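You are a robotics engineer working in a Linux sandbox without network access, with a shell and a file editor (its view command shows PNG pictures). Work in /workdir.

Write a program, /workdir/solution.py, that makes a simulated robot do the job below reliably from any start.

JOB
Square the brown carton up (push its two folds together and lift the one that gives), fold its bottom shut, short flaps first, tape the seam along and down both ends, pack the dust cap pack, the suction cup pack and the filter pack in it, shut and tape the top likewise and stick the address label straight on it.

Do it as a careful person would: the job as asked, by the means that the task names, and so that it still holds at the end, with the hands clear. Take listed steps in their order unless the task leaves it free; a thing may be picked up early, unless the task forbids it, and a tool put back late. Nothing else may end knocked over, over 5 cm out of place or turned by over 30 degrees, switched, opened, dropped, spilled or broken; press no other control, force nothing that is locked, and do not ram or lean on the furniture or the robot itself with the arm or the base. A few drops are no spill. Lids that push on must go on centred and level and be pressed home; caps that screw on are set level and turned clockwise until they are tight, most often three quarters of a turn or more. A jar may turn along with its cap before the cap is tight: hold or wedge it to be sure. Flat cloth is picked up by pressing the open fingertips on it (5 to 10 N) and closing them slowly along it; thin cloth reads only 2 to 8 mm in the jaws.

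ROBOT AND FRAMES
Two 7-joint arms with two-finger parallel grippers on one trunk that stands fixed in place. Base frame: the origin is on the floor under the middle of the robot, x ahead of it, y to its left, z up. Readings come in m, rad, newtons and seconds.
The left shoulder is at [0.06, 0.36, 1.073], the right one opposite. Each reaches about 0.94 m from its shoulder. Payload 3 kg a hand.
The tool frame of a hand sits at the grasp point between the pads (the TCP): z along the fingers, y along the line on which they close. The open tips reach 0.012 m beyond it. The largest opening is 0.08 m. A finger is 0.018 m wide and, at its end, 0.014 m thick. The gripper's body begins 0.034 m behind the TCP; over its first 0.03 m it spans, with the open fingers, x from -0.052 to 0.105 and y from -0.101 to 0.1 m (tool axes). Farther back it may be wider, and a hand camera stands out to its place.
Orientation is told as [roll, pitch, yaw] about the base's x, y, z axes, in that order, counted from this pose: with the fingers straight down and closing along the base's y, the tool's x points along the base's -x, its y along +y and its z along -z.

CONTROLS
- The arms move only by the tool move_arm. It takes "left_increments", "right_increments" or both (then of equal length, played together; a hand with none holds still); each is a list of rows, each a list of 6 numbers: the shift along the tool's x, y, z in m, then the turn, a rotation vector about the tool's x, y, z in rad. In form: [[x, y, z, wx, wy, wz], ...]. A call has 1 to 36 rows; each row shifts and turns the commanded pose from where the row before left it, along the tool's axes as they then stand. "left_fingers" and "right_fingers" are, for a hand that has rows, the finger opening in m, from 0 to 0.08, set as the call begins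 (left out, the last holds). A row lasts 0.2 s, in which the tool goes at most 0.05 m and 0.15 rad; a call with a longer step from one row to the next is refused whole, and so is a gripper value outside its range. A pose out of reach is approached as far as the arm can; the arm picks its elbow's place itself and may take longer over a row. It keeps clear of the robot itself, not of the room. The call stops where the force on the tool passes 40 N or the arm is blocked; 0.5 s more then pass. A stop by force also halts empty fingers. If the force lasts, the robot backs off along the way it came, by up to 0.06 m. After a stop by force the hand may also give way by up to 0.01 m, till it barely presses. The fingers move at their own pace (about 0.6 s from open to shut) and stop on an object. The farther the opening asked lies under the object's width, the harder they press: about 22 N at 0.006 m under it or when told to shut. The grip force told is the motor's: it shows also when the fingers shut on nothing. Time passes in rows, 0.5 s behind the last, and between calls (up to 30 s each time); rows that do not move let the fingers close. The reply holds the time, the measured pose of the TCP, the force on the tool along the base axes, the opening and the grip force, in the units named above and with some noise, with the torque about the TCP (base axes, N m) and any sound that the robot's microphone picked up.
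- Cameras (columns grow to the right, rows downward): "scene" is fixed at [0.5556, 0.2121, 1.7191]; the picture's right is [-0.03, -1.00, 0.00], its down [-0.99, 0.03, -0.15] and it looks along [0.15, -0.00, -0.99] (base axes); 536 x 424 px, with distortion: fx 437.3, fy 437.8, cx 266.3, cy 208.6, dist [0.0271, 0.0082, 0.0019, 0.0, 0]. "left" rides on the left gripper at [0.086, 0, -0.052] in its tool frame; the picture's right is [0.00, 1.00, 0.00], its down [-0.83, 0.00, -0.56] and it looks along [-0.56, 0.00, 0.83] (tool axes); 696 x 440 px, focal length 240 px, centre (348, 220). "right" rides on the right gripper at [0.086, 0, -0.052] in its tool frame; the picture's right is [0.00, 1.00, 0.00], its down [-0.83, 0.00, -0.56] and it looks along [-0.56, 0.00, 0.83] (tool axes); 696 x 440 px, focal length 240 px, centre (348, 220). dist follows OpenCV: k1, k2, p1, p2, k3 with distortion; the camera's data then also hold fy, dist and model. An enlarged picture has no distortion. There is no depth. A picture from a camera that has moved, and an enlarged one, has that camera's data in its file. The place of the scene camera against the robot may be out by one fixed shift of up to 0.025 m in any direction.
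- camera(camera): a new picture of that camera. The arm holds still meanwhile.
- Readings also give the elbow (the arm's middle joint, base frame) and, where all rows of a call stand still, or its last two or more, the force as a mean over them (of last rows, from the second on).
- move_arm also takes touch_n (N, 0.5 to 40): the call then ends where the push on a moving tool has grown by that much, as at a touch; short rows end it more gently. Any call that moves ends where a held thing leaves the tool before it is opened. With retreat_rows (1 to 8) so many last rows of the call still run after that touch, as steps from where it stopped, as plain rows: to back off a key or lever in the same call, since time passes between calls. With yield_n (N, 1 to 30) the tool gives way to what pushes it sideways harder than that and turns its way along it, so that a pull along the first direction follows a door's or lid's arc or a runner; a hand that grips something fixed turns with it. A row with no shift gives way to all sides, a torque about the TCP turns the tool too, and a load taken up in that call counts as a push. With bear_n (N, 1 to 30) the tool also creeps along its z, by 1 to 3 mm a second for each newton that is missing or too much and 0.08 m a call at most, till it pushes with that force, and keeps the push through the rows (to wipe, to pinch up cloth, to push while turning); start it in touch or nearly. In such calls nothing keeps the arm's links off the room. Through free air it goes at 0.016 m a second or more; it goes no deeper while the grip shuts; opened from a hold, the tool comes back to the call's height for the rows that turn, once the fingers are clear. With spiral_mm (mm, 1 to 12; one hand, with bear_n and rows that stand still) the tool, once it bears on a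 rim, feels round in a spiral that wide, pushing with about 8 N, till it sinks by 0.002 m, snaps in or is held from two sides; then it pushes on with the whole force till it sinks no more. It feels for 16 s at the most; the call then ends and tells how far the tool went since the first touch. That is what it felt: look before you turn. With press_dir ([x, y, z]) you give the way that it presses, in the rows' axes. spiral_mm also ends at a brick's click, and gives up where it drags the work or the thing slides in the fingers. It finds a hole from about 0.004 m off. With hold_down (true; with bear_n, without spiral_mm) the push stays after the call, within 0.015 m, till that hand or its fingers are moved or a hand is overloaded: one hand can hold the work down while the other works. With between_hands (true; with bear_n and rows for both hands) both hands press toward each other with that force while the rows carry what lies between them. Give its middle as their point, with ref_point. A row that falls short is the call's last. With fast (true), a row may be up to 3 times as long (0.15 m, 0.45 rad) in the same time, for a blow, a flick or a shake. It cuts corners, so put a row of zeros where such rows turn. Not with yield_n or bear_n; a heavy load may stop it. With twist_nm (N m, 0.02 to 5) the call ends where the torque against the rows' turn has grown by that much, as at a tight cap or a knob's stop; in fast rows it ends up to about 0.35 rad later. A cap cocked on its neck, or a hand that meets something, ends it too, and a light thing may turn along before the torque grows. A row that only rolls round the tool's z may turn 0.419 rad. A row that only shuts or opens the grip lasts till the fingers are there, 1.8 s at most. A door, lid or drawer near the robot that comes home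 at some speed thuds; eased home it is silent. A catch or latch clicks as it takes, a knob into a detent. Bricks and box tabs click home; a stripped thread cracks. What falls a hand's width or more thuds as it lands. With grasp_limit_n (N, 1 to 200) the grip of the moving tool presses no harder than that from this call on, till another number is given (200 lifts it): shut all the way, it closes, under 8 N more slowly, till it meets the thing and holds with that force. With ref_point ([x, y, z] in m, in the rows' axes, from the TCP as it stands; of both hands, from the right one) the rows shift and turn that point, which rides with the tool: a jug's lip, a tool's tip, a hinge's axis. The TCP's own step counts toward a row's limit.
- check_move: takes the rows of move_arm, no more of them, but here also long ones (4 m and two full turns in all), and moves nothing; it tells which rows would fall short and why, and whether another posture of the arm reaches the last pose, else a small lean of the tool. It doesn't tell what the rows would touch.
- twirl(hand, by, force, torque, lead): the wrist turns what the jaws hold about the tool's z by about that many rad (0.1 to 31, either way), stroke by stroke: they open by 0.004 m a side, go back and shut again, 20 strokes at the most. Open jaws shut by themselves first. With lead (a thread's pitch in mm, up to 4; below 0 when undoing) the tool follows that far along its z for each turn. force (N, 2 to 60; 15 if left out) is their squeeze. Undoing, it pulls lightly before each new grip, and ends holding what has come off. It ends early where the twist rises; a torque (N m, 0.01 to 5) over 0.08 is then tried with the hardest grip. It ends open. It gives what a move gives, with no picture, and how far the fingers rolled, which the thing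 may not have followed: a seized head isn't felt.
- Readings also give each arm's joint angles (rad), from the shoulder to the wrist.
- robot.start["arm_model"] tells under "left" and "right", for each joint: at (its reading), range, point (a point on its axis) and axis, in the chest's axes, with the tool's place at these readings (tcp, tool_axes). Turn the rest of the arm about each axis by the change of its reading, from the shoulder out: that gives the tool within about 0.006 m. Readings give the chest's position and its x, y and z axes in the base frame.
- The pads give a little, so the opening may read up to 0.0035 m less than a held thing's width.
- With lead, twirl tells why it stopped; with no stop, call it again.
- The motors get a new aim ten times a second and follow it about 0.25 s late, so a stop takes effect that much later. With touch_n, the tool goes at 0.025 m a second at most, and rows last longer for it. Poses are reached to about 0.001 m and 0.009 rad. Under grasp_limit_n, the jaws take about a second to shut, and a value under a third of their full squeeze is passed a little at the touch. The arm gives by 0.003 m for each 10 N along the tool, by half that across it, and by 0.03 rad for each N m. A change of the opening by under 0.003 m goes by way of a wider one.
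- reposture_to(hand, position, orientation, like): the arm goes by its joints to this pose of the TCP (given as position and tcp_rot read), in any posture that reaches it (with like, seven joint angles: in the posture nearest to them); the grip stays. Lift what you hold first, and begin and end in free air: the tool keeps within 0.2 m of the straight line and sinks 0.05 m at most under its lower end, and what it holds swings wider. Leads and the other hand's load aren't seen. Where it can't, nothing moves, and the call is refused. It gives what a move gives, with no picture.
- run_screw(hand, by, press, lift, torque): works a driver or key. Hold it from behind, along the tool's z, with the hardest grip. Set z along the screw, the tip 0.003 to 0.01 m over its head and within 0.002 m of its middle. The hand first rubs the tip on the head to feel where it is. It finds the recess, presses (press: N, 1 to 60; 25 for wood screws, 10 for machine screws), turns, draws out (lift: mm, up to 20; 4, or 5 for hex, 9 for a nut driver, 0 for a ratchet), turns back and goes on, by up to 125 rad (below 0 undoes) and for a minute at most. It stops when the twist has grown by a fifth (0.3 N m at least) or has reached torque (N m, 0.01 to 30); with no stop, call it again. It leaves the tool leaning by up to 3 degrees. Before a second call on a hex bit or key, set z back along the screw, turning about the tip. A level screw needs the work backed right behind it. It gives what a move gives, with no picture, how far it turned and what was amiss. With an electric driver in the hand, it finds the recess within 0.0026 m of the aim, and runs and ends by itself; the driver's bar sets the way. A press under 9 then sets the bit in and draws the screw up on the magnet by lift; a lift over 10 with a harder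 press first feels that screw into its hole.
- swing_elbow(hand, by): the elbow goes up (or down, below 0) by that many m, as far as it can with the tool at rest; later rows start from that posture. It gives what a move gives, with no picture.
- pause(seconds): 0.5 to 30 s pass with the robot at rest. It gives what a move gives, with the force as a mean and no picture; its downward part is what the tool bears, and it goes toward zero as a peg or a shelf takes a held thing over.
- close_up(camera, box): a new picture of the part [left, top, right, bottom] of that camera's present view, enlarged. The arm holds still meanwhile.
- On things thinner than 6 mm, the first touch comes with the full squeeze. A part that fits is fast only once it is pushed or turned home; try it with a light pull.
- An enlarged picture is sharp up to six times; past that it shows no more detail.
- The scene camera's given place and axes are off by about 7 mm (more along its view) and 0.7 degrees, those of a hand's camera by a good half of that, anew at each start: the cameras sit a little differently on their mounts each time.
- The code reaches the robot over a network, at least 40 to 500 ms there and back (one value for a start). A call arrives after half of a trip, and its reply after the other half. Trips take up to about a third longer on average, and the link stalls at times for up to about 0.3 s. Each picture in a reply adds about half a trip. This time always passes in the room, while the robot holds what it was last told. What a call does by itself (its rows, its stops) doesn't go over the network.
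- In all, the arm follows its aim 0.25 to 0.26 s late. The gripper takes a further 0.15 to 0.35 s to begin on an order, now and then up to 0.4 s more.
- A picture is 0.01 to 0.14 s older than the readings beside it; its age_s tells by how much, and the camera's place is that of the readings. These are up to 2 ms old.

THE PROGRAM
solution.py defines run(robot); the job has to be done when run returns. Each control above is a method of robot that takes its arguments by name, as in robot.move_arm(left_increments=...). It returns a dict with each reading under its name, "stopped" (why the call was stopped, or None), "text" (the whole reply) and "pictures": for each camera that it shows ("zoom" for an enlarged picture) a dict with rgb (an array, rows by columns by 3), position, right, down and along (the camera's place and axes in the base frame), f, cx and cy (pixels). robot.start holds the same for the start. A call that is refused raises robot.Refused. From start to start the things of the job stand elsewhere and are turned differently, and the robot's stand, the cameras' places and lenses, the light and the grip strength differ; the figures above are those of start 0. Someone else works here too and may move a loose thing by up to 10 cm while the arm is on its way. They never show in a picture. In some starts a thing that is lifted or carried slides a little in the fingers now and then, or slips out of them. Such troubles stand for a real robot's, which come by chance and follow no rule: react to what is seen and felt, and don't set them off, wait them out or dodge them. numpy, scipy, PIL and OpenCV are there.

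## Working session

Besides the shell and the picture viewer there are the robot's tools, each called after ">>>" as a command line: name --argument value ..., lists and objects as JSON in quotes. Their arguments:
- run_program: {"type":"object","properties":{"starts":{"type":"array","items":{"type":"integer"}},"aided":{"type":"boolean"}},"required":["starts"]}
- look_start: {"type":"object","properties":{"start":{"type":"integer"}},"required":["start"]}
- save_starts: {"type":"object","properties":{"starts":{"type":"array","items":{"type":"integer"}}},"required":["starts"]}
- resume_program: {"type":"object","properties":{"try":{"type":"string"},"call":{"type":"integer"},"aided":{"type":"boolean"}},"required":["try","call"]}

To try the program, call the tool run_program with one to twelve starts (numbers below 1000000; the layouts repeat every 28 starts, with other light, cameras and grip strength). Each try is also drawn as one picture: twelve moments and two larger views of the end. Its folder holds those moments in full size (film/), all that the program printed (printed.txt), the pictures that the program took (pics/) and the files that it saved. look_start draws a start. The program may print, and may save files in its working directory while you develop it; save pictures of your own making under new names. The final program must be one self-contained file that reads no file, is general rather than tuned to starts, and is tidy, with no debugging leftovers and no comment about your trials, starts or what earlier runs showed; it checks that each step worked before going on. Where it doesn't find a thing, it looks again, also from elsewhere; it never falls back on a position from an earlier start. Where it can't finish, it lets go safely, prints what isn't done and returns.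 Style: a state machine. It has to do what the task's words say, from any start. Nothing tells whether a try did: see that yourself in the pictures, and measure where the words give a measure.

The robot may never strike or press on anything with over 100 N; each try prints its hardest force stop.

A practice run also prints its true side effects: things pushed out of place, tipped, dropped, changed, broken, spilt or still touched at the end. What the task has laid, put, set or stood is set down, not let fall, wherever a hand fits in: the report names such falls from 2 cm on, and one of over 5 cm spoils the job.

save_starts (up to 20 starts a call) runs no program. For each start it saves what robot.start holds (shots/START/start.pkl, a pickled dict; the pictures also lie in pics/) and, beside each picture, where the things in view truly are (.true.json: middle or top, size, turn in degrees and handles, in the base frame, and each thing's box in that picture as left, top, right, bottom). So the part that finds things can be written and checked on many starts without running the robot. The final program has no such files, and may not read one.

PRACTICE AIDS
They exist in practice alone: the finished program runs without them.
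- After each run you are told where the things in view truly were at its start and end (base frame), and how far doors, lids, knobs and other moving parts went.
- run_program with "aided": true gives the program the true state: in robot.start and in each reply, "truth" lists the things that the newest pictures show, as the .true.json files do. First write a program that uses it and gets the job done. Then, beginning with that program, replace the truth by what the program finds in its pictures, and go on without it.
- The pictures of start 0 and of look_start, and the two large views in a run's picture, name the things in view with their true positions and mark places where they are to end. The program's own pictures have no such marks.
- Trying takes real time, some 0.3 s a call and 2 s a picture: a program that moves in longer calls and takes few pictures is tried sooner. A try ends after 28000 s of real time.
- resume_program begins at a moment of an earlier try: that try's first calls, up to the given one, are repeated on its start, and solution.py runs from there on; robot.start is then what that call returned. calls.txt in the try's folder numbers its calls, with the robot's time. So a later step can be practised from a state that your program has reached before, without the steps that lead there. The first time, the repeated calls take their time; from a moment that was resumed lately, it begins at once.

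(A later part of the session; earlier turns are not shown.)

>>> run_program --starts '[152,153,154,155,156,157,158,159,160,161,162,163]' --aided true

```text
start 152: the program ran to its end; ended at 1381 s after 537 calls; force stops 0; side effects: none; picture: runs/106_start152/film.png
truly, at the start (base frame, m): dust cap pack middle [0.766, -0.114, 0.76], turned -112.0 degrees; brown carton inside top [0.678, 0.38, 0.818], turned -90.0 degrees; suction cup pack middle [0.747, 0.069, 0.758], turned 101.0 degrees; filter pack middle [0.646, -0.03, 0.756], turned 41.0 degrees; address label middle [0.855, -0.005, 0.815], turned -90.0 degrees; brown carton back bottom flap middle [0.634, 0.23, 0.751], turned to 0.0 degrees (shut 90.0, open 0.0); brown carton front bottom flap middle [0.634, 0.38, 0.742], turned to 0.0 degrees (shut 90.0, open 0.0); brown carton left bottom flap middle [0.638, 0.415, 0.748], turned to 0.0 degrees (shut 90.0, open 0.0); brown carton back wall middle [0.72, 0.23, 0.751], turned to 178.0 degrees (shut 90.0, open 0.0)
truly, at the end (base frame, m): brown carton middle [0.581, 0.262, 0.79], turned 32.0 degrees; address label middle [0.627, 0.166, 0.84], turned -58.0 degrees; red tape gun middle [0.733, 0.62, 0.769], turned -11.0 degrees; brown carton front top flap middle [0.601, 0.229, 0.838], turned to 90.2 degrees (shut 90.0, open 0.0)
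truly, parts that move: brown carton back bottom flap turns from 90 (shut) to 0 (open) degrees: 0 at the start, 0 to 90.3 on the way, 90 at the end; brown carton front bottom flap turns from 90 (shut) to 0 (open) degrees: 0 at the start, 0 to 90.3 on the way, 90 at the end; brown carton left bottom flap turns from 90 (shut) to 0 (open) degrees: 0 at the start, 0 to 114.3 on the way, 89.7 at the end; brown carton back wall turns from 90 (shut) to 0 (open) degrees: 178 at the start, 45 to 178 on the way, 90.6 at the end; brown carton left wall turns from 90 (shut) to 0 (open) degrees: 2 at the start, 2 to 135 on the way, 89.4 at the end; brown carton left top flap turns from 90 (shut) to 0 (open) degrees: 0 at the start, 0 to 116 on the way, 90 at the end; brown carton front top flap turns from 90 (shut) to 0 (open) degrees: 0 at the start, -83.2 to 90.3 on the way, 90.2 at the end; brown carton back top flap turns from 90 (shut) to 0 (open) degrees: 0 at the start, -1.9 to 90.3 on the way, 90.3 at the end
; done; 5; calls; 537; ##########################; #400 fetch_gun: stopped in row 8 (left hand): the held thing left

start 153: the program ran to its end; ended at 1285 s after 481 calls; force stops 0; side effects: none; picture: runs/106_start153/film.png
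truly, at the start (base frame, m): dust cap pack middle [0.628, 0.002, 0.76], turned -165.0 degrees; brown carton inside top [0.696, 0.362, 0.818], turned -98.0 degrees; suction cup pack middle [0.733, 0.04, 0.758], turned -101.0 degrees; filter pack middle [0.676, -0.101, 0.756], turned 52.0 degrees; address label middle [0.866, 0.0, 0.815], turned -97.0 degrees; brown carton back bottom flap middle [0.631, 0.22, 0.751], turned to 0.0 degrees (shut 90.0, open 0.0); brown carton front bottom flap middle [0.652, 0.368, 0.742], turned to 0.0 degrees (shut 90.0, open 0.0); brown carton left bottom flap middle [0.661, 0.402, 0.748], turned to 0.0 degrees (shut 90.0, open 0.0); brown carton right bottom flap middle [0.63, 0.184, 0.744], turned to -0.0 degrees (shut 90.0, open 0.0)
truly, at the end (base frame, m): brown carton middle [0.588, 0.261, 0.79], turned 32.0 degrees; address label middle [0.639, 0.168, 0.84], turned -58.0 degrees; red tape gun middle [0.724, 0.598, 0.769], turned -1.0 degrees; brown carton front top flap middle [0.608, 0.229, 0.838], turned to 90.1 degrees (shut 90.0, open 0.0)
truly, parts that move: brown carton back bottom flap turns from 90 (shut) to 0 (open) degrees: 0 at the start, 0 to 90.3 on the way, 90 at the end; brown carton front bottom flap turns from 90 (shut) to 0 (open) degrees: 0 at the start, 0 to 90.3 on the way, 90 at the end; brown carton left bottom flap turns from 90 (shut) to 0 (open) degrees: 0 at the start, 0 to 127.2 on the way, 89.7 at the end; brown carton right bottom flap turns from 90 (shut) to 0 (open) degrees: -0 at the start, -0 to 115.3 on the way, 89.7 at the end; brown carton left wall turns from 90 (shut) to 0 (open) degrees: 2 at the start, 2 to 131 on the way, 88 at the end; brown carton right wall turns from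 90 (shut) to 0 (open) degrees: 2 at the start, 2 to 131 on the way, 88 at the end; brown carton back wall turns from 90 (shut) to 0 (open) degrees: 178 at the start, 49 to 178 on the way, 92 at the end; brown carton left top flap turns from 90 (shut) to 0 (open) degrees: 0 at the start, 0 to 121.4 on the way, 89.9 at the end
; done; 5; calls; 481; ##########################

start 154: the program ran to its end; ended at 1161 s after 480 calls; force stops 0; side effects: none; picture: runs/106_start154/film.png
truly, at the start (base frame, m): dust cap pack middle [0.61, -0.114, 0.76], turned 82.0 degrees; brown carton inside top [0.604, 0.367, 0.818], turned -90.0 degrees; suction cup pack middle [0.69, 0.046, 0.758], turned -116.0 degrees; filter pack middle [0.74, -0.109, 0.756], turned -84.0 degrees; address label middle [0.881, -0.023, 0.815], turned -114.0 degrees; brown carton left bottom flap middle [0.564, 0.402, 0.748], turned to 0.0 degrees (shut 90.0, open 0.0); brown carton front bottom flap middle [0.56, 0.367, 0.742], turned to 0.0 degrees (shut 90.0, open 0.0); brown carton left wall middle [0.646, 0.402, 0.748], turned to 2.0 degrees (shut 90.0, open 0.0); brown carton back bottom flap middle [0.56, 0.217, 0.751], turned to 0.0 degrees (shut 90.0, open 0.0); brown carton left top flap middle [0.729, 0.402, 0.748], turned to 0.0 degrees (shut 90.0, open 0.0); brown carton back wall middle [0.646, 0.217, 0.751], turned to 178.0 degrees (shut 90.0, open 0.0); brown carton right bottom flap middle [0.564, 0.182, 0.744], turned to -0.0 degrees (shut 90.0, open 0.0); brown carton front top flap middle [0.733, 0.367, 0.742], turned to 0.0 degrees (shut 90.0, open 0.0); brown carton right wall middle [0.646, 0.182, 0.744], turned to 2.0 degrees (shut 90.0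, open 0.0); brown carton back top flap middle [0.733, 0.217, 0.751], turned to 0.0 degrees (shut 90.0, open 0.0); brown carton right top flap middle [0.729, 0.182, 0.744], turned to -0.0 degrees (shut 90.0, open 0.0)
truly, at the end (base frame, m): brown carton middle [0.579, 0.262, 0.79], turned 32.0 degrees; address label middle [0.631, 0.164, 0.84], turned -56.0 degrees; red tape gun middle [0.744, 0.667, 0.769], turned -27.0 degrees; brown carton front top flap middle [0.599, 0.229, 0.838], turned to 90.2 degrees (shut 90.0, open 0.0)
truly, parts that move: brown carton left bottom flap turns from 90 (shut) to 0 (open) degrees: 0 at the start, 0 to 121.8 on the way, 89.7 at the end; brown carton front bottom flap turns from 90 (shut) to 0 (open) degrees: 0 at the start, -1.3 to 90.3 on the way, 90 at the end; brown carton left wall turns from 90 (shut) to 0 (open) degrees: 2 at the start, 2 to 130.6 on the way, 87.5 at the end; brown carton back bottom flap turns from 90 (shut) to 0 (open) degrees: 0 at the start, -1.5 to 90.3 on the way, 90 at the end; brown carton left top flap turns from 90 (shut) to 0 (open) degrees: 0 at the start, 0 to 115.6 on the way, 89.9 at the end; brown carton back wall turns from 90 (shut) to 0 (open) degrees: 178 at the start, 49.4 to 178 on the way, 92.5 at the end; brown carton right bottom flap turns from 90 (shut) to 0 (open) degrees: -0 at the start, -0 to 116.1 on the way, 89.7 at the end; brown carton front top flap turns from 90 (shut) to 0 (open) degrees: 0 at the start, -80.7 to 90.3 on the way, 90.2 at the end
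; done; 5; calls; 480; ##########################

start 155: the program ran to its end; ended at 1198 s after 504 calls; force stops 0; side effects: none; picture: runs/106_start155/film.png
truly, at the start (base frame, m): dust cap pack middle [0.624, 0.045, 0.76], turned 63.0 degrees; brown carton inside top [0.678, 0.38, 0.818], turned -90.0 degrees; suction cup pack middle [0.772, 0.07, 0.758], turned -77.0 degrees; filter pack middle [0.597, -0.084, 0.756], turned 128.0 degrees; address label middle [0.855, -0.005, 0.815], turned -90.0 degrees; brown carton left bottom flap middle [0.638, 0.415, 0.748], turned to 0.0 degrees (shut 90.0, open 0.0); brown carton front bottom flap middle [0.634, 0.38, 0.742], turned to 0.0 degrees (shut 90.0, open 0.0); brown carton left wall middle [0.72, 0.415, 0.748], turned to 2.0 degrees (shut 90.0, open 0.0); brown carton back bottom flap middle [0.634, 0.23, 0.751], turned to 0.0 degrees (shut 90.0, open 0.0); brown carton right bottom flap middle [0.638, 0.195, 0.744], turned to -0.0 degrees (shut 90.0, open 0.0); brown carton back wall middle [0.72, 0.23, 0.751], turned to 178.0 degrees (shut 90.0, open 0.0); brown carton left top flap middle [0.802, 0.415, 0.748], turned to 0.0 degrees (shut 90.0, open 0.0); brown carton front top flap middle [0.806, 0.38, 0.742], turned to 0.0 degrees (shut 90.0, open 0.0); brown carton right wall middle [0.72, 0.195, 0.744], turned to 2.0 degrees (shut 90.0, open 0.0); red tape gun middle [0.734, 0.622, 0.769], turned -10.0 degrees; brown carton back top flap middle [0.806, 0.23, 0.751], turned to 0.0 degrees (shut 90.0, open 0.0)
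truly, at the end (base frame, m): brown carton middle [0.585, 0.263, 0.79], turned 32.0 degrees; address label middle [0.635, 0.171, 0.84], turned -57.0 degrees; red tape gun middle [0.731, 0.621, 0.769], turned -11.0 degrees; brown carton front top flap middle [0.605, 0.23, 0.838], turned to 90.1 degrees (shut 90.0, open 0.0)
truly, parts that move: brown carton left bottom flap turns from 90 (shut) to 0 (open) degrees: 0 at the start, 0 to 113.3 on the way, 89.7 at the end; brown carton front bottom flap turns from 90 (shut) to 0 (open) degrees: 0 at the start, 0 to 90.3 on the way, 90 at the end; brown carton left wall turns from 90 (shut) to 0 (open) degrees: 2 at the start, 2 to 130.6 on the way, 87.5 at the end; brown carton back bottom flap turns from 90 (shut) to 0 (open) degrees: 0 at the start, 0 to 90.3 on the way, 90 at the end; brown carton right bottom flap turns from 90 (shut) to 0 (open) degrees: -0 at the start, -0 to 128.1 on the way, 89.7 at the end; brown carton back wall turns from 90 (shut) to 0 (open) degrees: 178 at the start, 49.4 to 178 on the way, 92.5 at the end; brown carton left top flap turns from 90 (shut) to 0 (open) degrees: 0 at the start, 0 to 117.5 on the way, 89.9 at the end; brown carton front top flap turns from 90 (shut) to 0 (open) degrees: 0 at the start, -78.4 to 90.3 on the way, 90.1 at the end
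; done; 5; calls; 504; ##########################

start 156: the program ran to its end; ended at 1058 s after 455 calls; force stops 1, the hardest at 42 N; side effects: none; picture: runs/106_start156/film.png
truly, at the start (base frame, m): dust cap pack middle [0.708, -0.02, 0.76], turned -30.0 degrees; brown carton inside top [0.742, 0.341, 0.818], turned -128.0 degrees; suction cup pack middle [0.85, -0.11, 0.758], turned 35.0 degrees; filter pack middle [0.634, -0.13, 0.756], turned 29.0 degrees; address label middle [0.851, 0.021, 0.815], turned -89.0 degrees; brown carton back bottom flap middle [0.615, 0.249, 0.751], turned to 0.0 degrees (shut 90.0, open 0.0); brown carton front bottom flap middle [0.707, 0.368, 0.742], turned to 0.0 degrees (shut 90.0, open 0.0); brown carton left bottom flap middle [0.732, 0.393, 0.748], turned to 0.0 degrees (shut 90.0, open 0.0); brown carton back wall middle [0.684, 0.196, 0.751], turned to 178.0 degrees (shut 90.0, open 0.0); brown carton right wall middle [0.662, 0.168, 0.744], turned to 2.0 degrees (shut 90.0, open 0.0); brown carton left wall middle [0.797, 0.343, 0.748], turned to 2.0 degrees (shut 90.0, open 0.0); brown carton back top flap middle [0.752, 0.144, 0.751], turned to 0.0 degrees (shut 90.0, open 0.0); brown carton right top flap middle [0.728, 0.118, 0.744], turned to -0.0 degrees (shut 90.0, open 0.0); brown carton front top flap middle [0.844, 0.262, 0.742], turned to 0.0 degrees (shut 90.0, open 0.0); brown carton left top flap middle [0.862, 0.292, 0.748], turned to 0.0 degrees (shut 90.0, open 0.0)
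truly, at the end (base frame, m): brown carton middle [0.554, 0.261, 0.79], turned 34.0 degrees; dust cap pack middle [0.663, 0.234, 0.767], turned 124.0 degrees; suction cup pack middle [0.596, 0.204, 0.761], turned -56.0 degrees; filter pack middle [0.598, 0.202, 0.795], turned -56.0 degrees; address label middle [0.851, 0.021, 0.815], turned -89.0 degrees; brown carton front top flap middle [0.538, 0.284, 0.865], turned to -45.8 degrees (shut 90.0, open 0.0); red tape gun middle [0.754, 0.663, 0.769], turned -27.0 degrees; brown carton right top flap middle [0.661, 0.239, 0.834], turned to 90.6 degrees (shut 90.0, open 0.0)
truly, parts that move: brown carton back bottom flap turns from 90 (shut) to 0 (open) degrees: 0 at the start, 0 to 90.3 on the way, 90 at the end; brown carton front bottom flap turns from 90 (shut) to 0 (open) degrees: 0 at the start, 0 to 90.3 on the way, 90 at the end; brown carton left bottom flap turns from 90 (shut) to 0 (open) degrees: 0 at the start, 0 to 111.3 on the way, 89.7 at the end; brown carton back wall turns from 90 (shut) to 0 (open) degrees: 178 at the start, 48.5 to 178 on the way, 92.6 at the end; brown carton right wall turns from 90 (shut) to 0 (open) degrees: 2 at the start, 2 to 131.5 on the way, 87.4 at the end; brown carton left wall turns from 90 (shut) to 0 (open) degrees: 2 at the start, 2 to 131.5 on the way, 87.4 at the end; brown carton back top flap turns from 90 (shut) to 0 (open) degrees: 0 at the start, -2 to 19.9 on the way, 7.5 at the end; brown carton right top flap turns from 90 (shut) to 0 (open) degrees: -0 at the start, -0 to 119.4 on the way, 90.6 at the end
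; done; 3; calls; 455; #############; #385 fold_short: stopped in row 6 (right hand): the force on the to; #403 fold_short: the carton is not to be seen clearly; #419 fold_short: the carton is not to be seen clearly; #435 fold_short: the carton is not to be seen clearly; #451 fold_short: the carton is not to be seen clearly

start 157: the program ran to its end; ended at 1118 s after 512 calls; force stops 1, the hardest at 40 N; side effects: none; picture: runs/106_start157/film.png
truly, at the start (base frame, m): dust cap pack middle [0.608, -0.052, 0.76], turned -105.0 degrees; brown carton inside top [0.584, 0.424, 0.818], turned -84.0 degrees; suction cup pack middle [0.682, 0.111, 0.758], turned 93.0 degrees; filter pack middle [0.699, -0.192, 0.756], turned 141.0 degrees; address label middle [0.851, -0.009, 0.815], turned -65.0 degrees; brown carton left bottom flap middle [0.54, 0.454, 0.748], turned to 0.0 degrees (shut 90.0, open 0.0); brown carton front bottom flap middle [0.54, 0.419, 0.742], turned to 0.0 degrees (shut 90.0, open 0.0); brown carton back bottom flap middle [0.557, 0.27, 0.751], turned to 0.0 degrees (shut 90.0, open 0.0); brown carton right bottom flap middle [0.565, 0.236, 0.744], turned to -0.0 degrees (shut 90.0, open 0.0); brown carton left wall middle [0.622, 0.463, 0.748], turned to 2.0 degrees (shut 90.0, open 0.0); brown carton back wall middle [0.643, 0.28, 0.751], turned to 178.0 degrees (shut 90.0, open 0.0); brown carton right wall middle [0.647, 0.244, 0.744], turned to 2.0 degrees (shut 90.0, open 0.0); brown carton left top flap middle [0.704, 0.473, 0.748], turned to 0.0 degrees (shut 90.0, open 0.0); label feeder middle [0.875, 0.002, 0.777], turned -65.0 degrees; brown carton front top flap middle [0.712, 0.438, 0.742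], turned to 0.0 degrees (shut 90.0, open 0.0); brown carton back top flap middle [0.728, 0.289, 0.751], turned to 0.0 degrees (shut 90.0, open 0.0)
truly, at the end (base frame, m): brown carton middle [0.58, 0.266, 0.79], turned 32.0 degrees; dust cap pack middle [0.623, 0.25, 0.773], turned 20.0 degrees; suction cup pack middle [0.629, 0.174, 0.783], turned -56.0 degrees; filter pack middle [0.609, 0.225, 0.828], turned 122.0 degrees; address label middle [0.851, -0.01, 0.815], turned -65.0 degrees; brown carton front top flap middle [0.565, 0.289, 0.865], turned to -45.9 degrees (shut 90.0, open 0.0); red tape gun middle [0.722, 0.64, 0.769], turned 0.0 degrees; brown carton right top flap middle [0.683, 0.24, 0.837], turned to 85.0 degrees (shut 90.0, open 0.0)
truly, parts that move: brown carton left bottom flap turns from 90 (shut) to 0 (open) degrees: 0 at the start, 0 to 128.4 on the way, 89.7 at the end; brown carton front bottom flap turns from 90 (shut) to 0 (open) degrees: 0 at the start, 0 to 90.3 on the way, 90 at the end; brown carton back bottom flap turns from 90 (shut) to 0 (open) degrees: 0 at the start, 0 to 90.3 on the way, 90 at the end; brown carton right bottom flap turns from 90 (shut) to 0 (open) degrees: -0 at the start, -0 to 114.1 on the way, 89.7 at the end; brown carton left wall turns from 90 (shut) to 0 (open) degrees: 2 at the start, 2 to 132 on the way, 90.2 at the end; brown carton back wall turns from 90 (shut) to 0 (open) degrees: 178 at the start, 48 to 178 on the way, 89.8 at the end; brown carton right wall turns from 90 (shut) to 0 (open) degrees: 2 at the start, 2 to 132 on the way, 90.2 at the end; brown carton left top flap turns from 90 (shut) to 0 (open) degrees: 0 at the start, -0.4 to 116.9 on the way, 85.8 at the end
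; done; 3; calls; 512; #############; #304 pack: stopped in row 15 (left hand): the held thing left; #342 pack: the suction cup pack is not in the hand; #426 fold_right: the long flap is jammed; #444 fold_short: the carton is not to be seen clearly; #460 fold_short: the carton is not to be seen clearly; #476 fold_short: the carton is not to be seen clearly; #492 fold_short: the carton is not to be seen clearly; #508 fold_short: the carton is not to be seen clearly

start 158: the program ran to its end; ended at 1322 s after 536 calls; force stops 0; side effects: none; picture: runs/106_start158/film.png
truly, at the start (base frame, m): dust cap pack middle [0.575, 0.001, 0.76], turned 90.0 degrees; brown carton inside top [0.678, 0.38, 0.818], turned -90.0 degrees; suction cup pack middle [0.767, 0.038, 0.758], turned 76.0 degrees; filter pack middle [0.789, -0.132, 0.756], turned -27.0 degrees; address label middle [0.855, -0.005, 0.815], turned -90.0 degrees; brown carton back bottom flap middle [0.634, 0.23, 0.751], turned to 0.0 degrees (shut 90.0, open 0.0); brown carton front bottom flap middle [0.634, 0.38, 0.742], turned to 0.0 degrees (shut 90.0, open 0.0); brown carton left bottom flap middle [0.638, 0.415, 0.748], turned to 0.0 degrees (shut 90.0, open 0.0); brown carton right bottom flap middle [0.638, 0.195, 0.744], turned to -0.0 degrees (shut 90.0, open 0.0); brown carton back wall middle [0.72, 0.23, 0.751], turned to 178.0 degrees (shut 90.0, open 0.0); brown carton left wall middle [0.72, 0.415, 0.748], turned to 2.0 degrees (shut 90.0, open 0.0); brown carton right wall middle [0.72, 0.195, 0.744], turned to 2.0 degrees (shut 90.0, open 0.0)
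truly, at the end (base frame, m): brown carton middle [0.58, 0.261, 0.79], turned 32.0 degrees; address label middle [0.632, 0.166, 0.84], turned -57.0 degrees; red tape gun middle [0.732, 0.62, 0.769], turned -11.0 degrees; brown carton front top flap middle [0.6, 0.228, 0.838], turned to 90.1 degrees (shut 90.0, open 0.0)
truly, parts that move: brown carton back bottom flap turns from 90 (shut) to 0 (open) degrees: 0 at the start, 0 to 90.3 on the way, 90 at the end; brown carton front bottom flap turns from 90 (shut) to 0 (open) degrees: 0 at the start, 0 to 90.3 on the way, 90 at the end; brown carton left bottom flap turns from 90 (shut) to 0 (open) degrees: 0 at the start, 0 to 113.2 on the way, 89.7 at the end; brown carton right bottom flap turns from 90 (shut) to 0 (open) degrees: -0 at the start, -0 to 127.8 on the way, 89.7 at the end; brown carton back wall turns from 90 (shut) to 0 (open) degrees: 178 at the start, 49.3 to 178 on the way, 92.6 at the end; brown carton left wall turns from 90 (shut) to 0 (open) degrees: 2 at the start, 2 to 130.7 on the way, 87.4 at the end; brown carton right wall turns from 90 (shut) to 0 (open) degrees: 2 at the start, 2 to 92.5 on the way, 87.4 at the end; brown carton left top flap turns from 90 (shut) to 0 (open) degrees: 0 at the start, 0 to 118.5 on the way, 89.9 at the end
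; done; 5; calls; 536; ##########################; #52 clear_packs: the suction cup pack is not in the hand

start 159: the program ran to its end; ended at 1500 s after 572 calls; force stops 1, the hardest at 40 N; side effects: none; picture: runs/106_start159/film.png
truly, at the start (base frame, m): dust cap pack middle [0.658, -0.007, 0.76], turned -98.0 degrees; brown carton inside top [0.703, 0.338, 0.818], turned -100.0 degrees; suction cup pack middle [0.623, -0.124, 0.758], turned -103.0 degrees; filter pack middle [0.76, -0.028, 0.756], turned -103.0 degrees; address label middle [0.885, -0.027, 0.815], turned -97.0 degrees; brown carton front bottom flap middle [0.66, 0.346, 0.742], turned to 0.0 degrees (shut 90.0, open 0.0); brown carton right bottom flap middle [0.631, 0.163, 0.744], turned to -0.0 degrees (shut 90.0, open 0.0); brown carton back bottom flap middle [0.634, 0.198, 0.751], turned to 0.0 degrees (shut 90.0, open 0.0); brown carton left bottom flap middle [0.67, 0.38, 0.748], turned to 0.0 degrees (shut 90.0, open 0.0); brown carton right wall middle [0.712, 0.148, 0.744], turned to 2.0 degrees (shut 90.0, open 0.0); brown carton back wall middle [0.719, 0.183, 0.751], turned to 178.0 degrees (shut 90.0, open 0.0); brown carton left wall middle [0.751, 0.365, 0.748], turned to 2.0 degrees (shut 90.0, open 0.0)
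truly, at the end (base frame, m): brown carton middle [0.575, 0.264, 0.79], turned 32.0 degrees; address label middle [0.625, 0.172, 0.84], turned -57.0 degrees; red tape gun middle [0.742, 0.647, 0.769], turned -22.0 degrees; brown carton front top flap middle [0.595, 0.231, 0.838], turned to 90.1 degrees (shut 90.0, open 0.0)
truly, parts that move: brown carton front bottom flap turns from 90 (shut) to 0 (open) degrees: 0 at the start, 0 to 90.3 on the way, 90 at the end; brown carton right bottom flap turns from 90 (shut) to 0 (open) degrees: -0 at the start, -0 to 125.7 on the way, 89.7 at the end; brown carton back bottom flap turns from 90 (shut) to 0 (open) degrees: 0 at the start, 0 to 90.3 on the way, 90 at the end; brown carton left bottom flap turns from 90 (shut) to 0 (open) degrees: 0 at the start, 0 to 113.3 on the way, 89.7 at the end; brown carton right wall turns from 90 (shut) to 0 (open) degrees: 2 at the start, 2 to 132.4 on the way, 88.2 at the end; brown carton back wall turns from 90 (shut) to 0 (open) degrees: 178 at the start, 47.6 to 178 on the way, 91.8 at the end; brown carton left wall turns from 90 (shut) to 0 (open) degrees: 2 at the start, 2 to 132.4 on the way, 88.2 at the end; brown carton back top flap turns from 90 (shut) to 0 (open) degrees: 0 at the start, -2 to 90.3 on the way, 90.3 at the end
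; done; 5; calls; 572; ##########################; #350 pack: stopped in row 13 (left hand): the held thing left; #371 pack: stopped in row 16 (left hand): the held thing left; #419 fold_short: the carton is not to be seen clearly

start 160: the program ran to its end; ended at 1262 s after 511 calls; force stops 0; side effects: none; picture: runs/106_start160/film.png
truly, at the start (base frame, m): dust cap pack middle [0.563, 0.02, 0.76], turned -89.0 degrees; brown carton inside top [0.715, 0.388, 0.818], turned -103.0 degrees; suction cup pack middle [0.667, -0.102, 0.758], turned 172.0 degrees; filter pack middle [0.668, -0.005, 0.756], turned 79.0 degrees; address label middle [0.841, -0.066, 0.815], turned -100.0 degrees; brown carton front bottom flap middle [0.671, 0.398, 0.742], turned to 0.0 degrees (shut 90.0, open 0.0); brown carton left bottom flap middle [0.683, 0.431, 0.748], turned to 0.0 degrees (shut 90.0, open 0.0); brown carton back bottom flap middle [0.638, 0.251, 0.751], turned to 0.0 degrees (shut 90.0, open 0.0); brown carton right bottom flap middle [0.635, 0.216, 0.744], turned to -0.0 degrees (shut 90.0, open 0.0); brown carton left wall middle [0.763, 0.413, 0.748], turned to 2.0 degrees (shut 90.0, open 0.0); brown carton back wall middle [0.723, 0.232, 0.751], turned to 178.0 degrees (shut 90.0, open 0.0); red tape gun middle [0.723, 0.615, 0.769], turned -2.0 degrees; brown carton right wall middle [0.715, 0.198, 0.744], turned to 2.0 degrees (shut 90.0, open 0.0); brown carton left top flap middle [0.844, 0.395, 0.748], turned to 0.0 degrees (shut 90.0, open 0.0); brown carton front top flap middle [0.84, 0.36, 0.742], turned to 0.0 degrees (shut 90.0, open 0.0)
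truly, at the end (base frame, m): brown carton middle [0.582, 0.262, 0.79], turned 32.0 degrees; address label middle [0.63, 0.167, 0.84], turned -58.0 degrees; red tape gun middle [0.723, 0.613, 0.769], turned -2.0 degrees; brown carton front top flap middle [0.602, 0.23, 0.838], turned to 90.0 degrees (shut 90.0, open 0.0)
truly, parts that move: brown carton front bottom flap turns from 90 (shut) to 0 (open) degrees: 0 at the start, 0 to 90.3 on the way, 90 at the end; brown carton left bottom flap turns from 90 (shut) to 0 (open) degrees: 0 at the start, 0 to 115.1 on the way, 89.7 at the end; brown carton back bottom flap turns from 90 (shut) to 0 (open) degrees: 0 at the start, 0 to 90.3 on the way, 90 at the end; brown carton right bottom flap turns from 90 (shut) to 0 (open) degrees: -0 at the start, -0 to 123.8 on the way, 89.7 at the end; brown carton left wall turns from 90 (shut) to 0 (open) degrees: 2 at the start, 2 to 135 on the way, 88.3 at the end; brown carton back wall turns from 90 (shut) to 0 (open) degrees: 178 at the start, 45 to 178 on the way, 91.7 at the end; brown carton right wall turns from 90 (shut) to 0 (open) degrees: 2 at the start, 2 to 135 on the way, 88.3 at the end; brown carton left top flap turns from 90 (shut) to 0 (open) degrees: 0 at the start, 0 to 114.7 on the way, 89.8 at the end
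; done; 5; calls; 511; ##########################

start 161: the program ran to its end; ended at 1037 s after 470 calls; force stops 0; side effects: none; picture: runs/106_start161/film.png
truly, at the start (base frame, m): dust cap pack middle [0.724, -0.059, 0.76], turned 5.0 degrees; brown carton inside top [0.684, 0.416, 0.818], turned -102.0 degrees; suction cup pack middle [0.74, 0.038, 0.758], turned -111.0 degrees; filter pack middle [0.652, -0.18, 0.756], turned 15.0 degrees; address label middle [0.878, -0.017, 0.815], turned -74.0 degrees; brown carton left bottom flap middle [0.652, 0.459, 0.748], turned to 0.0 degrees (shut 90.0, open 0.0); brown carton front bottom flap middle [0.641, 0.425, 0.742], turned to 0.0 degrees (shut 90.0, open 0.0); brown carton back bottom flap middle [0.609, 0.279, 0.751], turned to 0.0 degrees (shut 90.0, open 0.0); brown carton right bottom flap middle [0.605, 0.244, 0.744], turned to -0.0 degrees (shut 90.0, open 0.0); brown carton left wall middle [0.733, 0.441, 0.748], turned to 2.0 degrees (shut 90.0, open 0.0); label feeder middle [0.903, -0.009, 0.777], turned -74.0 degrees; brown carton right wall middle [0.686, 0.226, 0.744], turned to 2.0 degrees (shut 90.0, open 0.0); brown carton back wall middle [0.693, 0.26, 0.751], turned to 178.0 degrees (shut 90.0, open 0.0); brown carton right top flap middle [0.767, 0.209, 0.744], turned to -0.0 degrees (shut 90.0, open 0.0); brown carton back top flap middle [0.778, 0.242, 0.751], turned to 0.0 degrees (shut 90.0, open 0.0); brown carton left top flap middle [0.813, 0.424, 0.748], turned to 0.0 degrees (shut 90.0, open 0.0)
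truly, at the end (base frame, m): brown carton middle [0.585, 0.258, 0.79], turned 31.0 degrees; dust cap pack middle [0.682, 0.223, 0.767], turned -57.0 degrees; suction cup pack middle [0.622, 0.196, 0.761], turned -59.0 degrees; filter pack middle [0.625, 0.196, 0.795], turned -58.0 degrees; address label middle [0.878, -0.017, 0.815], turned -74.0 degrees; brown carton front top flap middle [0.57, 0.281, 0.864], turned to -46.9 degrees (shut 90.0, open 0.0); red tape gun middle [0.788, 0.632, 0.769], turned 1.0 degrees
truly, parts that move: brown carton left bottom flap turns from 90 (shut) to 0 (open) degrees: 0 at the start, 0 to 131.1 on the way, 89.7 at the end; brown carton front bottom flap turns from 90 (shut) to 0 (open) degrees: 0 at the start, 0 to 90.3 on the way, 90 at the end; brown carton back bottom flap turns from 90 (shut) to 0 (open) degrees: 0 at the start, 0 to 90.3 on the way, 90 at the end; brown carton right bottom flap turns from 90 (shut) to 0 (open) degrees: -0 at the start, -0 to 111.4 on the way, 89.7 at the end; brown carton left wall turns from 90 (shut) to 0 (open) degrees: 2 at the start, 2 to 130.7 on the way, 87.5 at the end; brown carton right wall turns from 90 (shut) to 0 (open) degrees: 2 at the start, 2 to 90.4 on the way, 87.5 at the end; brown carton back wall turns from 90 (shut) to 0 (open) degrees: 178 at the start, 49.3 to 178 on the way, 92.5 at the end; brown carton right top flap turns from 90 (shut) to 0 (open) degrees: -0 at the start, -0 to 121.1 on the way, 71.6 at the end
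; done; 3; calls; 470; #############; #54 clear_packs: the suction cup pack is not in the hand; #402 fold_short: the carton is not to be seen clearly; #418 fold_short: the carton is not to be seen clearly; #434 fold_short: the carton is not to be seen clearly; #450 fold_short: the carton is not to be seen clearly; #466 fold_short: the carton is not to be seen clearly

start 162: the program ran to its end; ended at 1168 s after 509 calls; force stops 0; side effects: none; picture: runs/106_start162/film.png
truly, at the start (base frame, m): dust cap pack middle [0.687, 0.014, 0.76], turned 7.0 degrees; brown carton inside top [0.674, 0.36, 0.818], turned -79.0 degrees; suction cup pack middle [0.856, -0.144, 0.758], turned 124.0 degrees; filter pack middle [0.723, -0.097, 0.756], turned 99.0 degrees; address label middle [0.843, -0.011, 0.815], turned -70.0 degrees; brown carton left bottom flap middle [0.628, 0.387, 0.748], turned to 0.0 degrees (shut 90.0, open 0.0); brown carton front bottom flap middle [0.631, 0.352, 0.742], turned to 0.0 degrees (shut 90.0, open 0.0); label feeder middle [0.868, -0.002, 0.777], turned -70.0 degrees; brown carton left wall middle [0.709, 0.403, 0.748], turned to 2.0 degrees (shut 90.0, open 0.0); brown carton right bottom flap middle [0.671, 0.171, 0.744], turned to -0.0 degrees (shut 90.0, open 0.0); brown carton back bottom flap middle [0.66, 0.205, 0.751], turned to 0.0 degrees (shut 90.0, open 0.0); brown carton right wall middle [0.752, 0.187, 0.744], turned to 2.0 degrees (shut 90.0, open 0.0); brown carton back wall middle [0.745, 0.222, 0.751], turned to 178.0 degrees (shut 90.0, open 0.0); brown carton left top flap middle [0.789, 0.419, 0.748], turned to 0.0 degrees (shut 90.0, open 0.0); brown carton front top flap middle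 [0.8, 0.386, 0.742], turned to 0.0 degrees (shut 90.0, open 0.0); brown carton back top flap middle [0.83, 0.239, 0.751], turned to 0.0 degrees (shut 90.0, open 0.0)
truly, at the end (base frame, m): brown carton middle [0.579, 0.261, 0.79], turned 32.0 degrees; dust cap pack middle [0.683, 0.227, 0.767], turned -57.0 degrees; suction cup pack middle [0.618, 0.199, 0.761], turned 122.0 degrees; filter pack middle [0.617, 0.2, 0.795], turned 122.0 degrees; address label middle [0.843, -0.011, 0.815], turned -70.0 degrees; brown carton front top flap middle [0.565, 0.285, 0.864], turned to -46.7 degrees (shut 90.0, open 0.0); red tape gun middle [0.789, 0.617, 0.769], turned -1.0 degrees; brown carton right top flap middle [0.685, 0.236, 0.847], turned to 69.8 degrees (shut 90.0, open 0.0)
truly, parts that move: brown carton left bottom flap turns from 90 (shut) to 0 (open) degrees: 0 at the start, 0 to 128.9 on the way, 89.7 at the end; brown carton front bottom flap turns from 90 (shut) to 0 (open) degrees: 0 at the start, 0 to 90.3 on the way, 90 at the end; brown carton left wall turns from 90 (shut) to 0 (open) degrees: 2 at the start, 2 to 133.8 on the way, 89.9 at the end; brown carton right bottom flap turns from 90 (shut) to 0 (open) degrees: -0 at the start, -0 to 113.1 on the way, 89.7 at the end; brown carton back bottom flap turns from 90 (shut) to 0 (open) degrees: 0 at the start, 0 to 90.3 on the way, 90 at the end; brown carton right wall turns from 90 (shut) to 0 (open) degrees: 2 at the start, 2 to 133.8 on the way, 89.9 at the end; brown carton back wall turns from 90 (shut) to 0 (open) degrees: 178 at the start, 46.2 to 178 on the way, 90.1 at the end; brown carton left top flap turns from 90 (shut) to 0 (open) degrees: 0 at the start, 0 to 115.2 on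 the way, 67.9 at the end
; done; 3; calls; 509; #############; #171 fetch_gun: stopped in row 1 (left hand): the held thing left ; #324 pack: something is in the way of the fingers; #441 fold_short: the carton is not to be seen clearly; #457 fold_short: the carton is not to be seen clearly; #473 fold_short: the carton is not to be seen clearly; #489 fold_short: the carton is not to be seen clearly; #505 fold_short: the carton is not to be seen clearly

start 163: the program ran to its end; ended at 1323 s after 536 calls; force stops 0; side effects: none; picture: runs/106_start163/film.png
truly, at the start (base frame, m): dust cap pack middle [0.655, -0.074, 0.76], turned 82.0 degrees; brown carton inside top [0.622, 0.31, 0.818], turned -94.0 degrees; suction cup pack middle [0.864, -0.116, 0.758], turned -101.0 degrees; filter pack middle [0.785, -0.115, 0.756], turned 81.0 degrees; address label middle [0.818, 0.03, 0.815], turned -105.0 degrees; brown carton left bottom flap middle [0.584, 0.348, 0.748], turned to 0.0 degrees (shut 90.0, open 0.0); brown carton front bottom flap middle [0.578, 0.313, 0.742], turned to 0.0 degrees (shut 90.0, open 0.0); brown carton back bottom flap middle [0.569, 0.164, 0.751], turned to 0.0 degrees (shut 90.0, open 0.0); brown carton left wall middle [0.666, 0.343, 0.748], turned to 2.0 degrees (shut 90.0, open 0.0); brown carton right bottom flap middle [0.57, 0.128, 0.744], turned to -0.0 degrees (shut 90.0, open 0.0); brown carton back wall middle [0.655, 0.158, 0.751], turned to 178.0 degrees (shut 90.0, open 0.0); brown carton right wall middle [0.653, 0.123, 0.744], turned to 2.0 degrees (shut 90.0, open 0.0); brown carton left top flap middle [0.748, 0.338, 0.748], turned to 0.0 degrees (shut 90.0, open 0.0); label feeder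 middle [0.843, 0.023, 0.777], turned -105.0 degrees; brown carton front top flap middle [0.75, 0.303, 0.742], turned to 0.0 degrees (shut 90.0, open 0.0); brown carton back top flap middle [0.741, 0.153, 0.751], turned to 0.0 degrees (shut 90.0, open 0.0)
truly, at the end (base frame, m): brown carton middle [0.579, 0.332, 0.79], turned 32.0 degrees; address label middle [0.626, 0.24, 0.84], turned -58.0 degrees; brown carton front top flap middle [0.599, 0.3, 0.838], turned to 90.1 degrees (shut 90.0, open 0.0); red tape gun middle [0.74, 0.647, 0.769], turned -18.0 degrees; brown carton right top flap middle [0.684, 0.306, 0.834], turned to 89.8 degrees (shut 90.0, open 0.0); brown carton right wall middle [0.716, 0.327, 0.79], turned to 88.3 degrees (shut 90.0, open 0.0); brown carton left top flap middle [0.558, 0.23, 0.834], turned to 89.8 degrees (shut 90.0, open 0.0); brown carton back top flap middle [0.643, 0.237, 0.838], turned to 90.1 degrees (shut 90.0, open 0.0)
truly, parts that move: brown carton left bottom flap turns from 90 (shut) to 0 (open) degrees: 0 at the start, 0 to 114.9 on the way, 89.7 at the end; brown carton front bottom flap turns from 90 (shut) to 0 (open) degrees: 0 at the start, 0 to 90.3 on the way, 90 at the end; brown carton back bottom flap turns from 90 (shut) to 0 (open) degrees: 0 at the start, 0 to 90.3 on the way, 90 at the end; brown carton left wall turns from 90 (shut) to 0 (open) degrees: 2 at the start, 2 to 132.4 on the way, 88.3 at the end; brown carton right bottom flap turns from 90 (shut) to 0 (open) degrees: -0 at the start, -0 to 123.8 on the way, 89.7 at the end; brown carton back wall turns from 90 (shut) to 0 (open) degrees: 178 at the start, 47.6 to 178 on the way, 91.7 at the end; brown carton right wall turns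 from 90 (shut) to 0 (open) degrees: 2 at the start, 2 to 132.4 on the way, 88.3 at the end; brown carton left top flap turns from 90 (shut) to 0 (open) degrees: 0 at the start, 0 to 113.4 on the way, 89.8 at the end
; done; 5; calls; 536; ##########################
```

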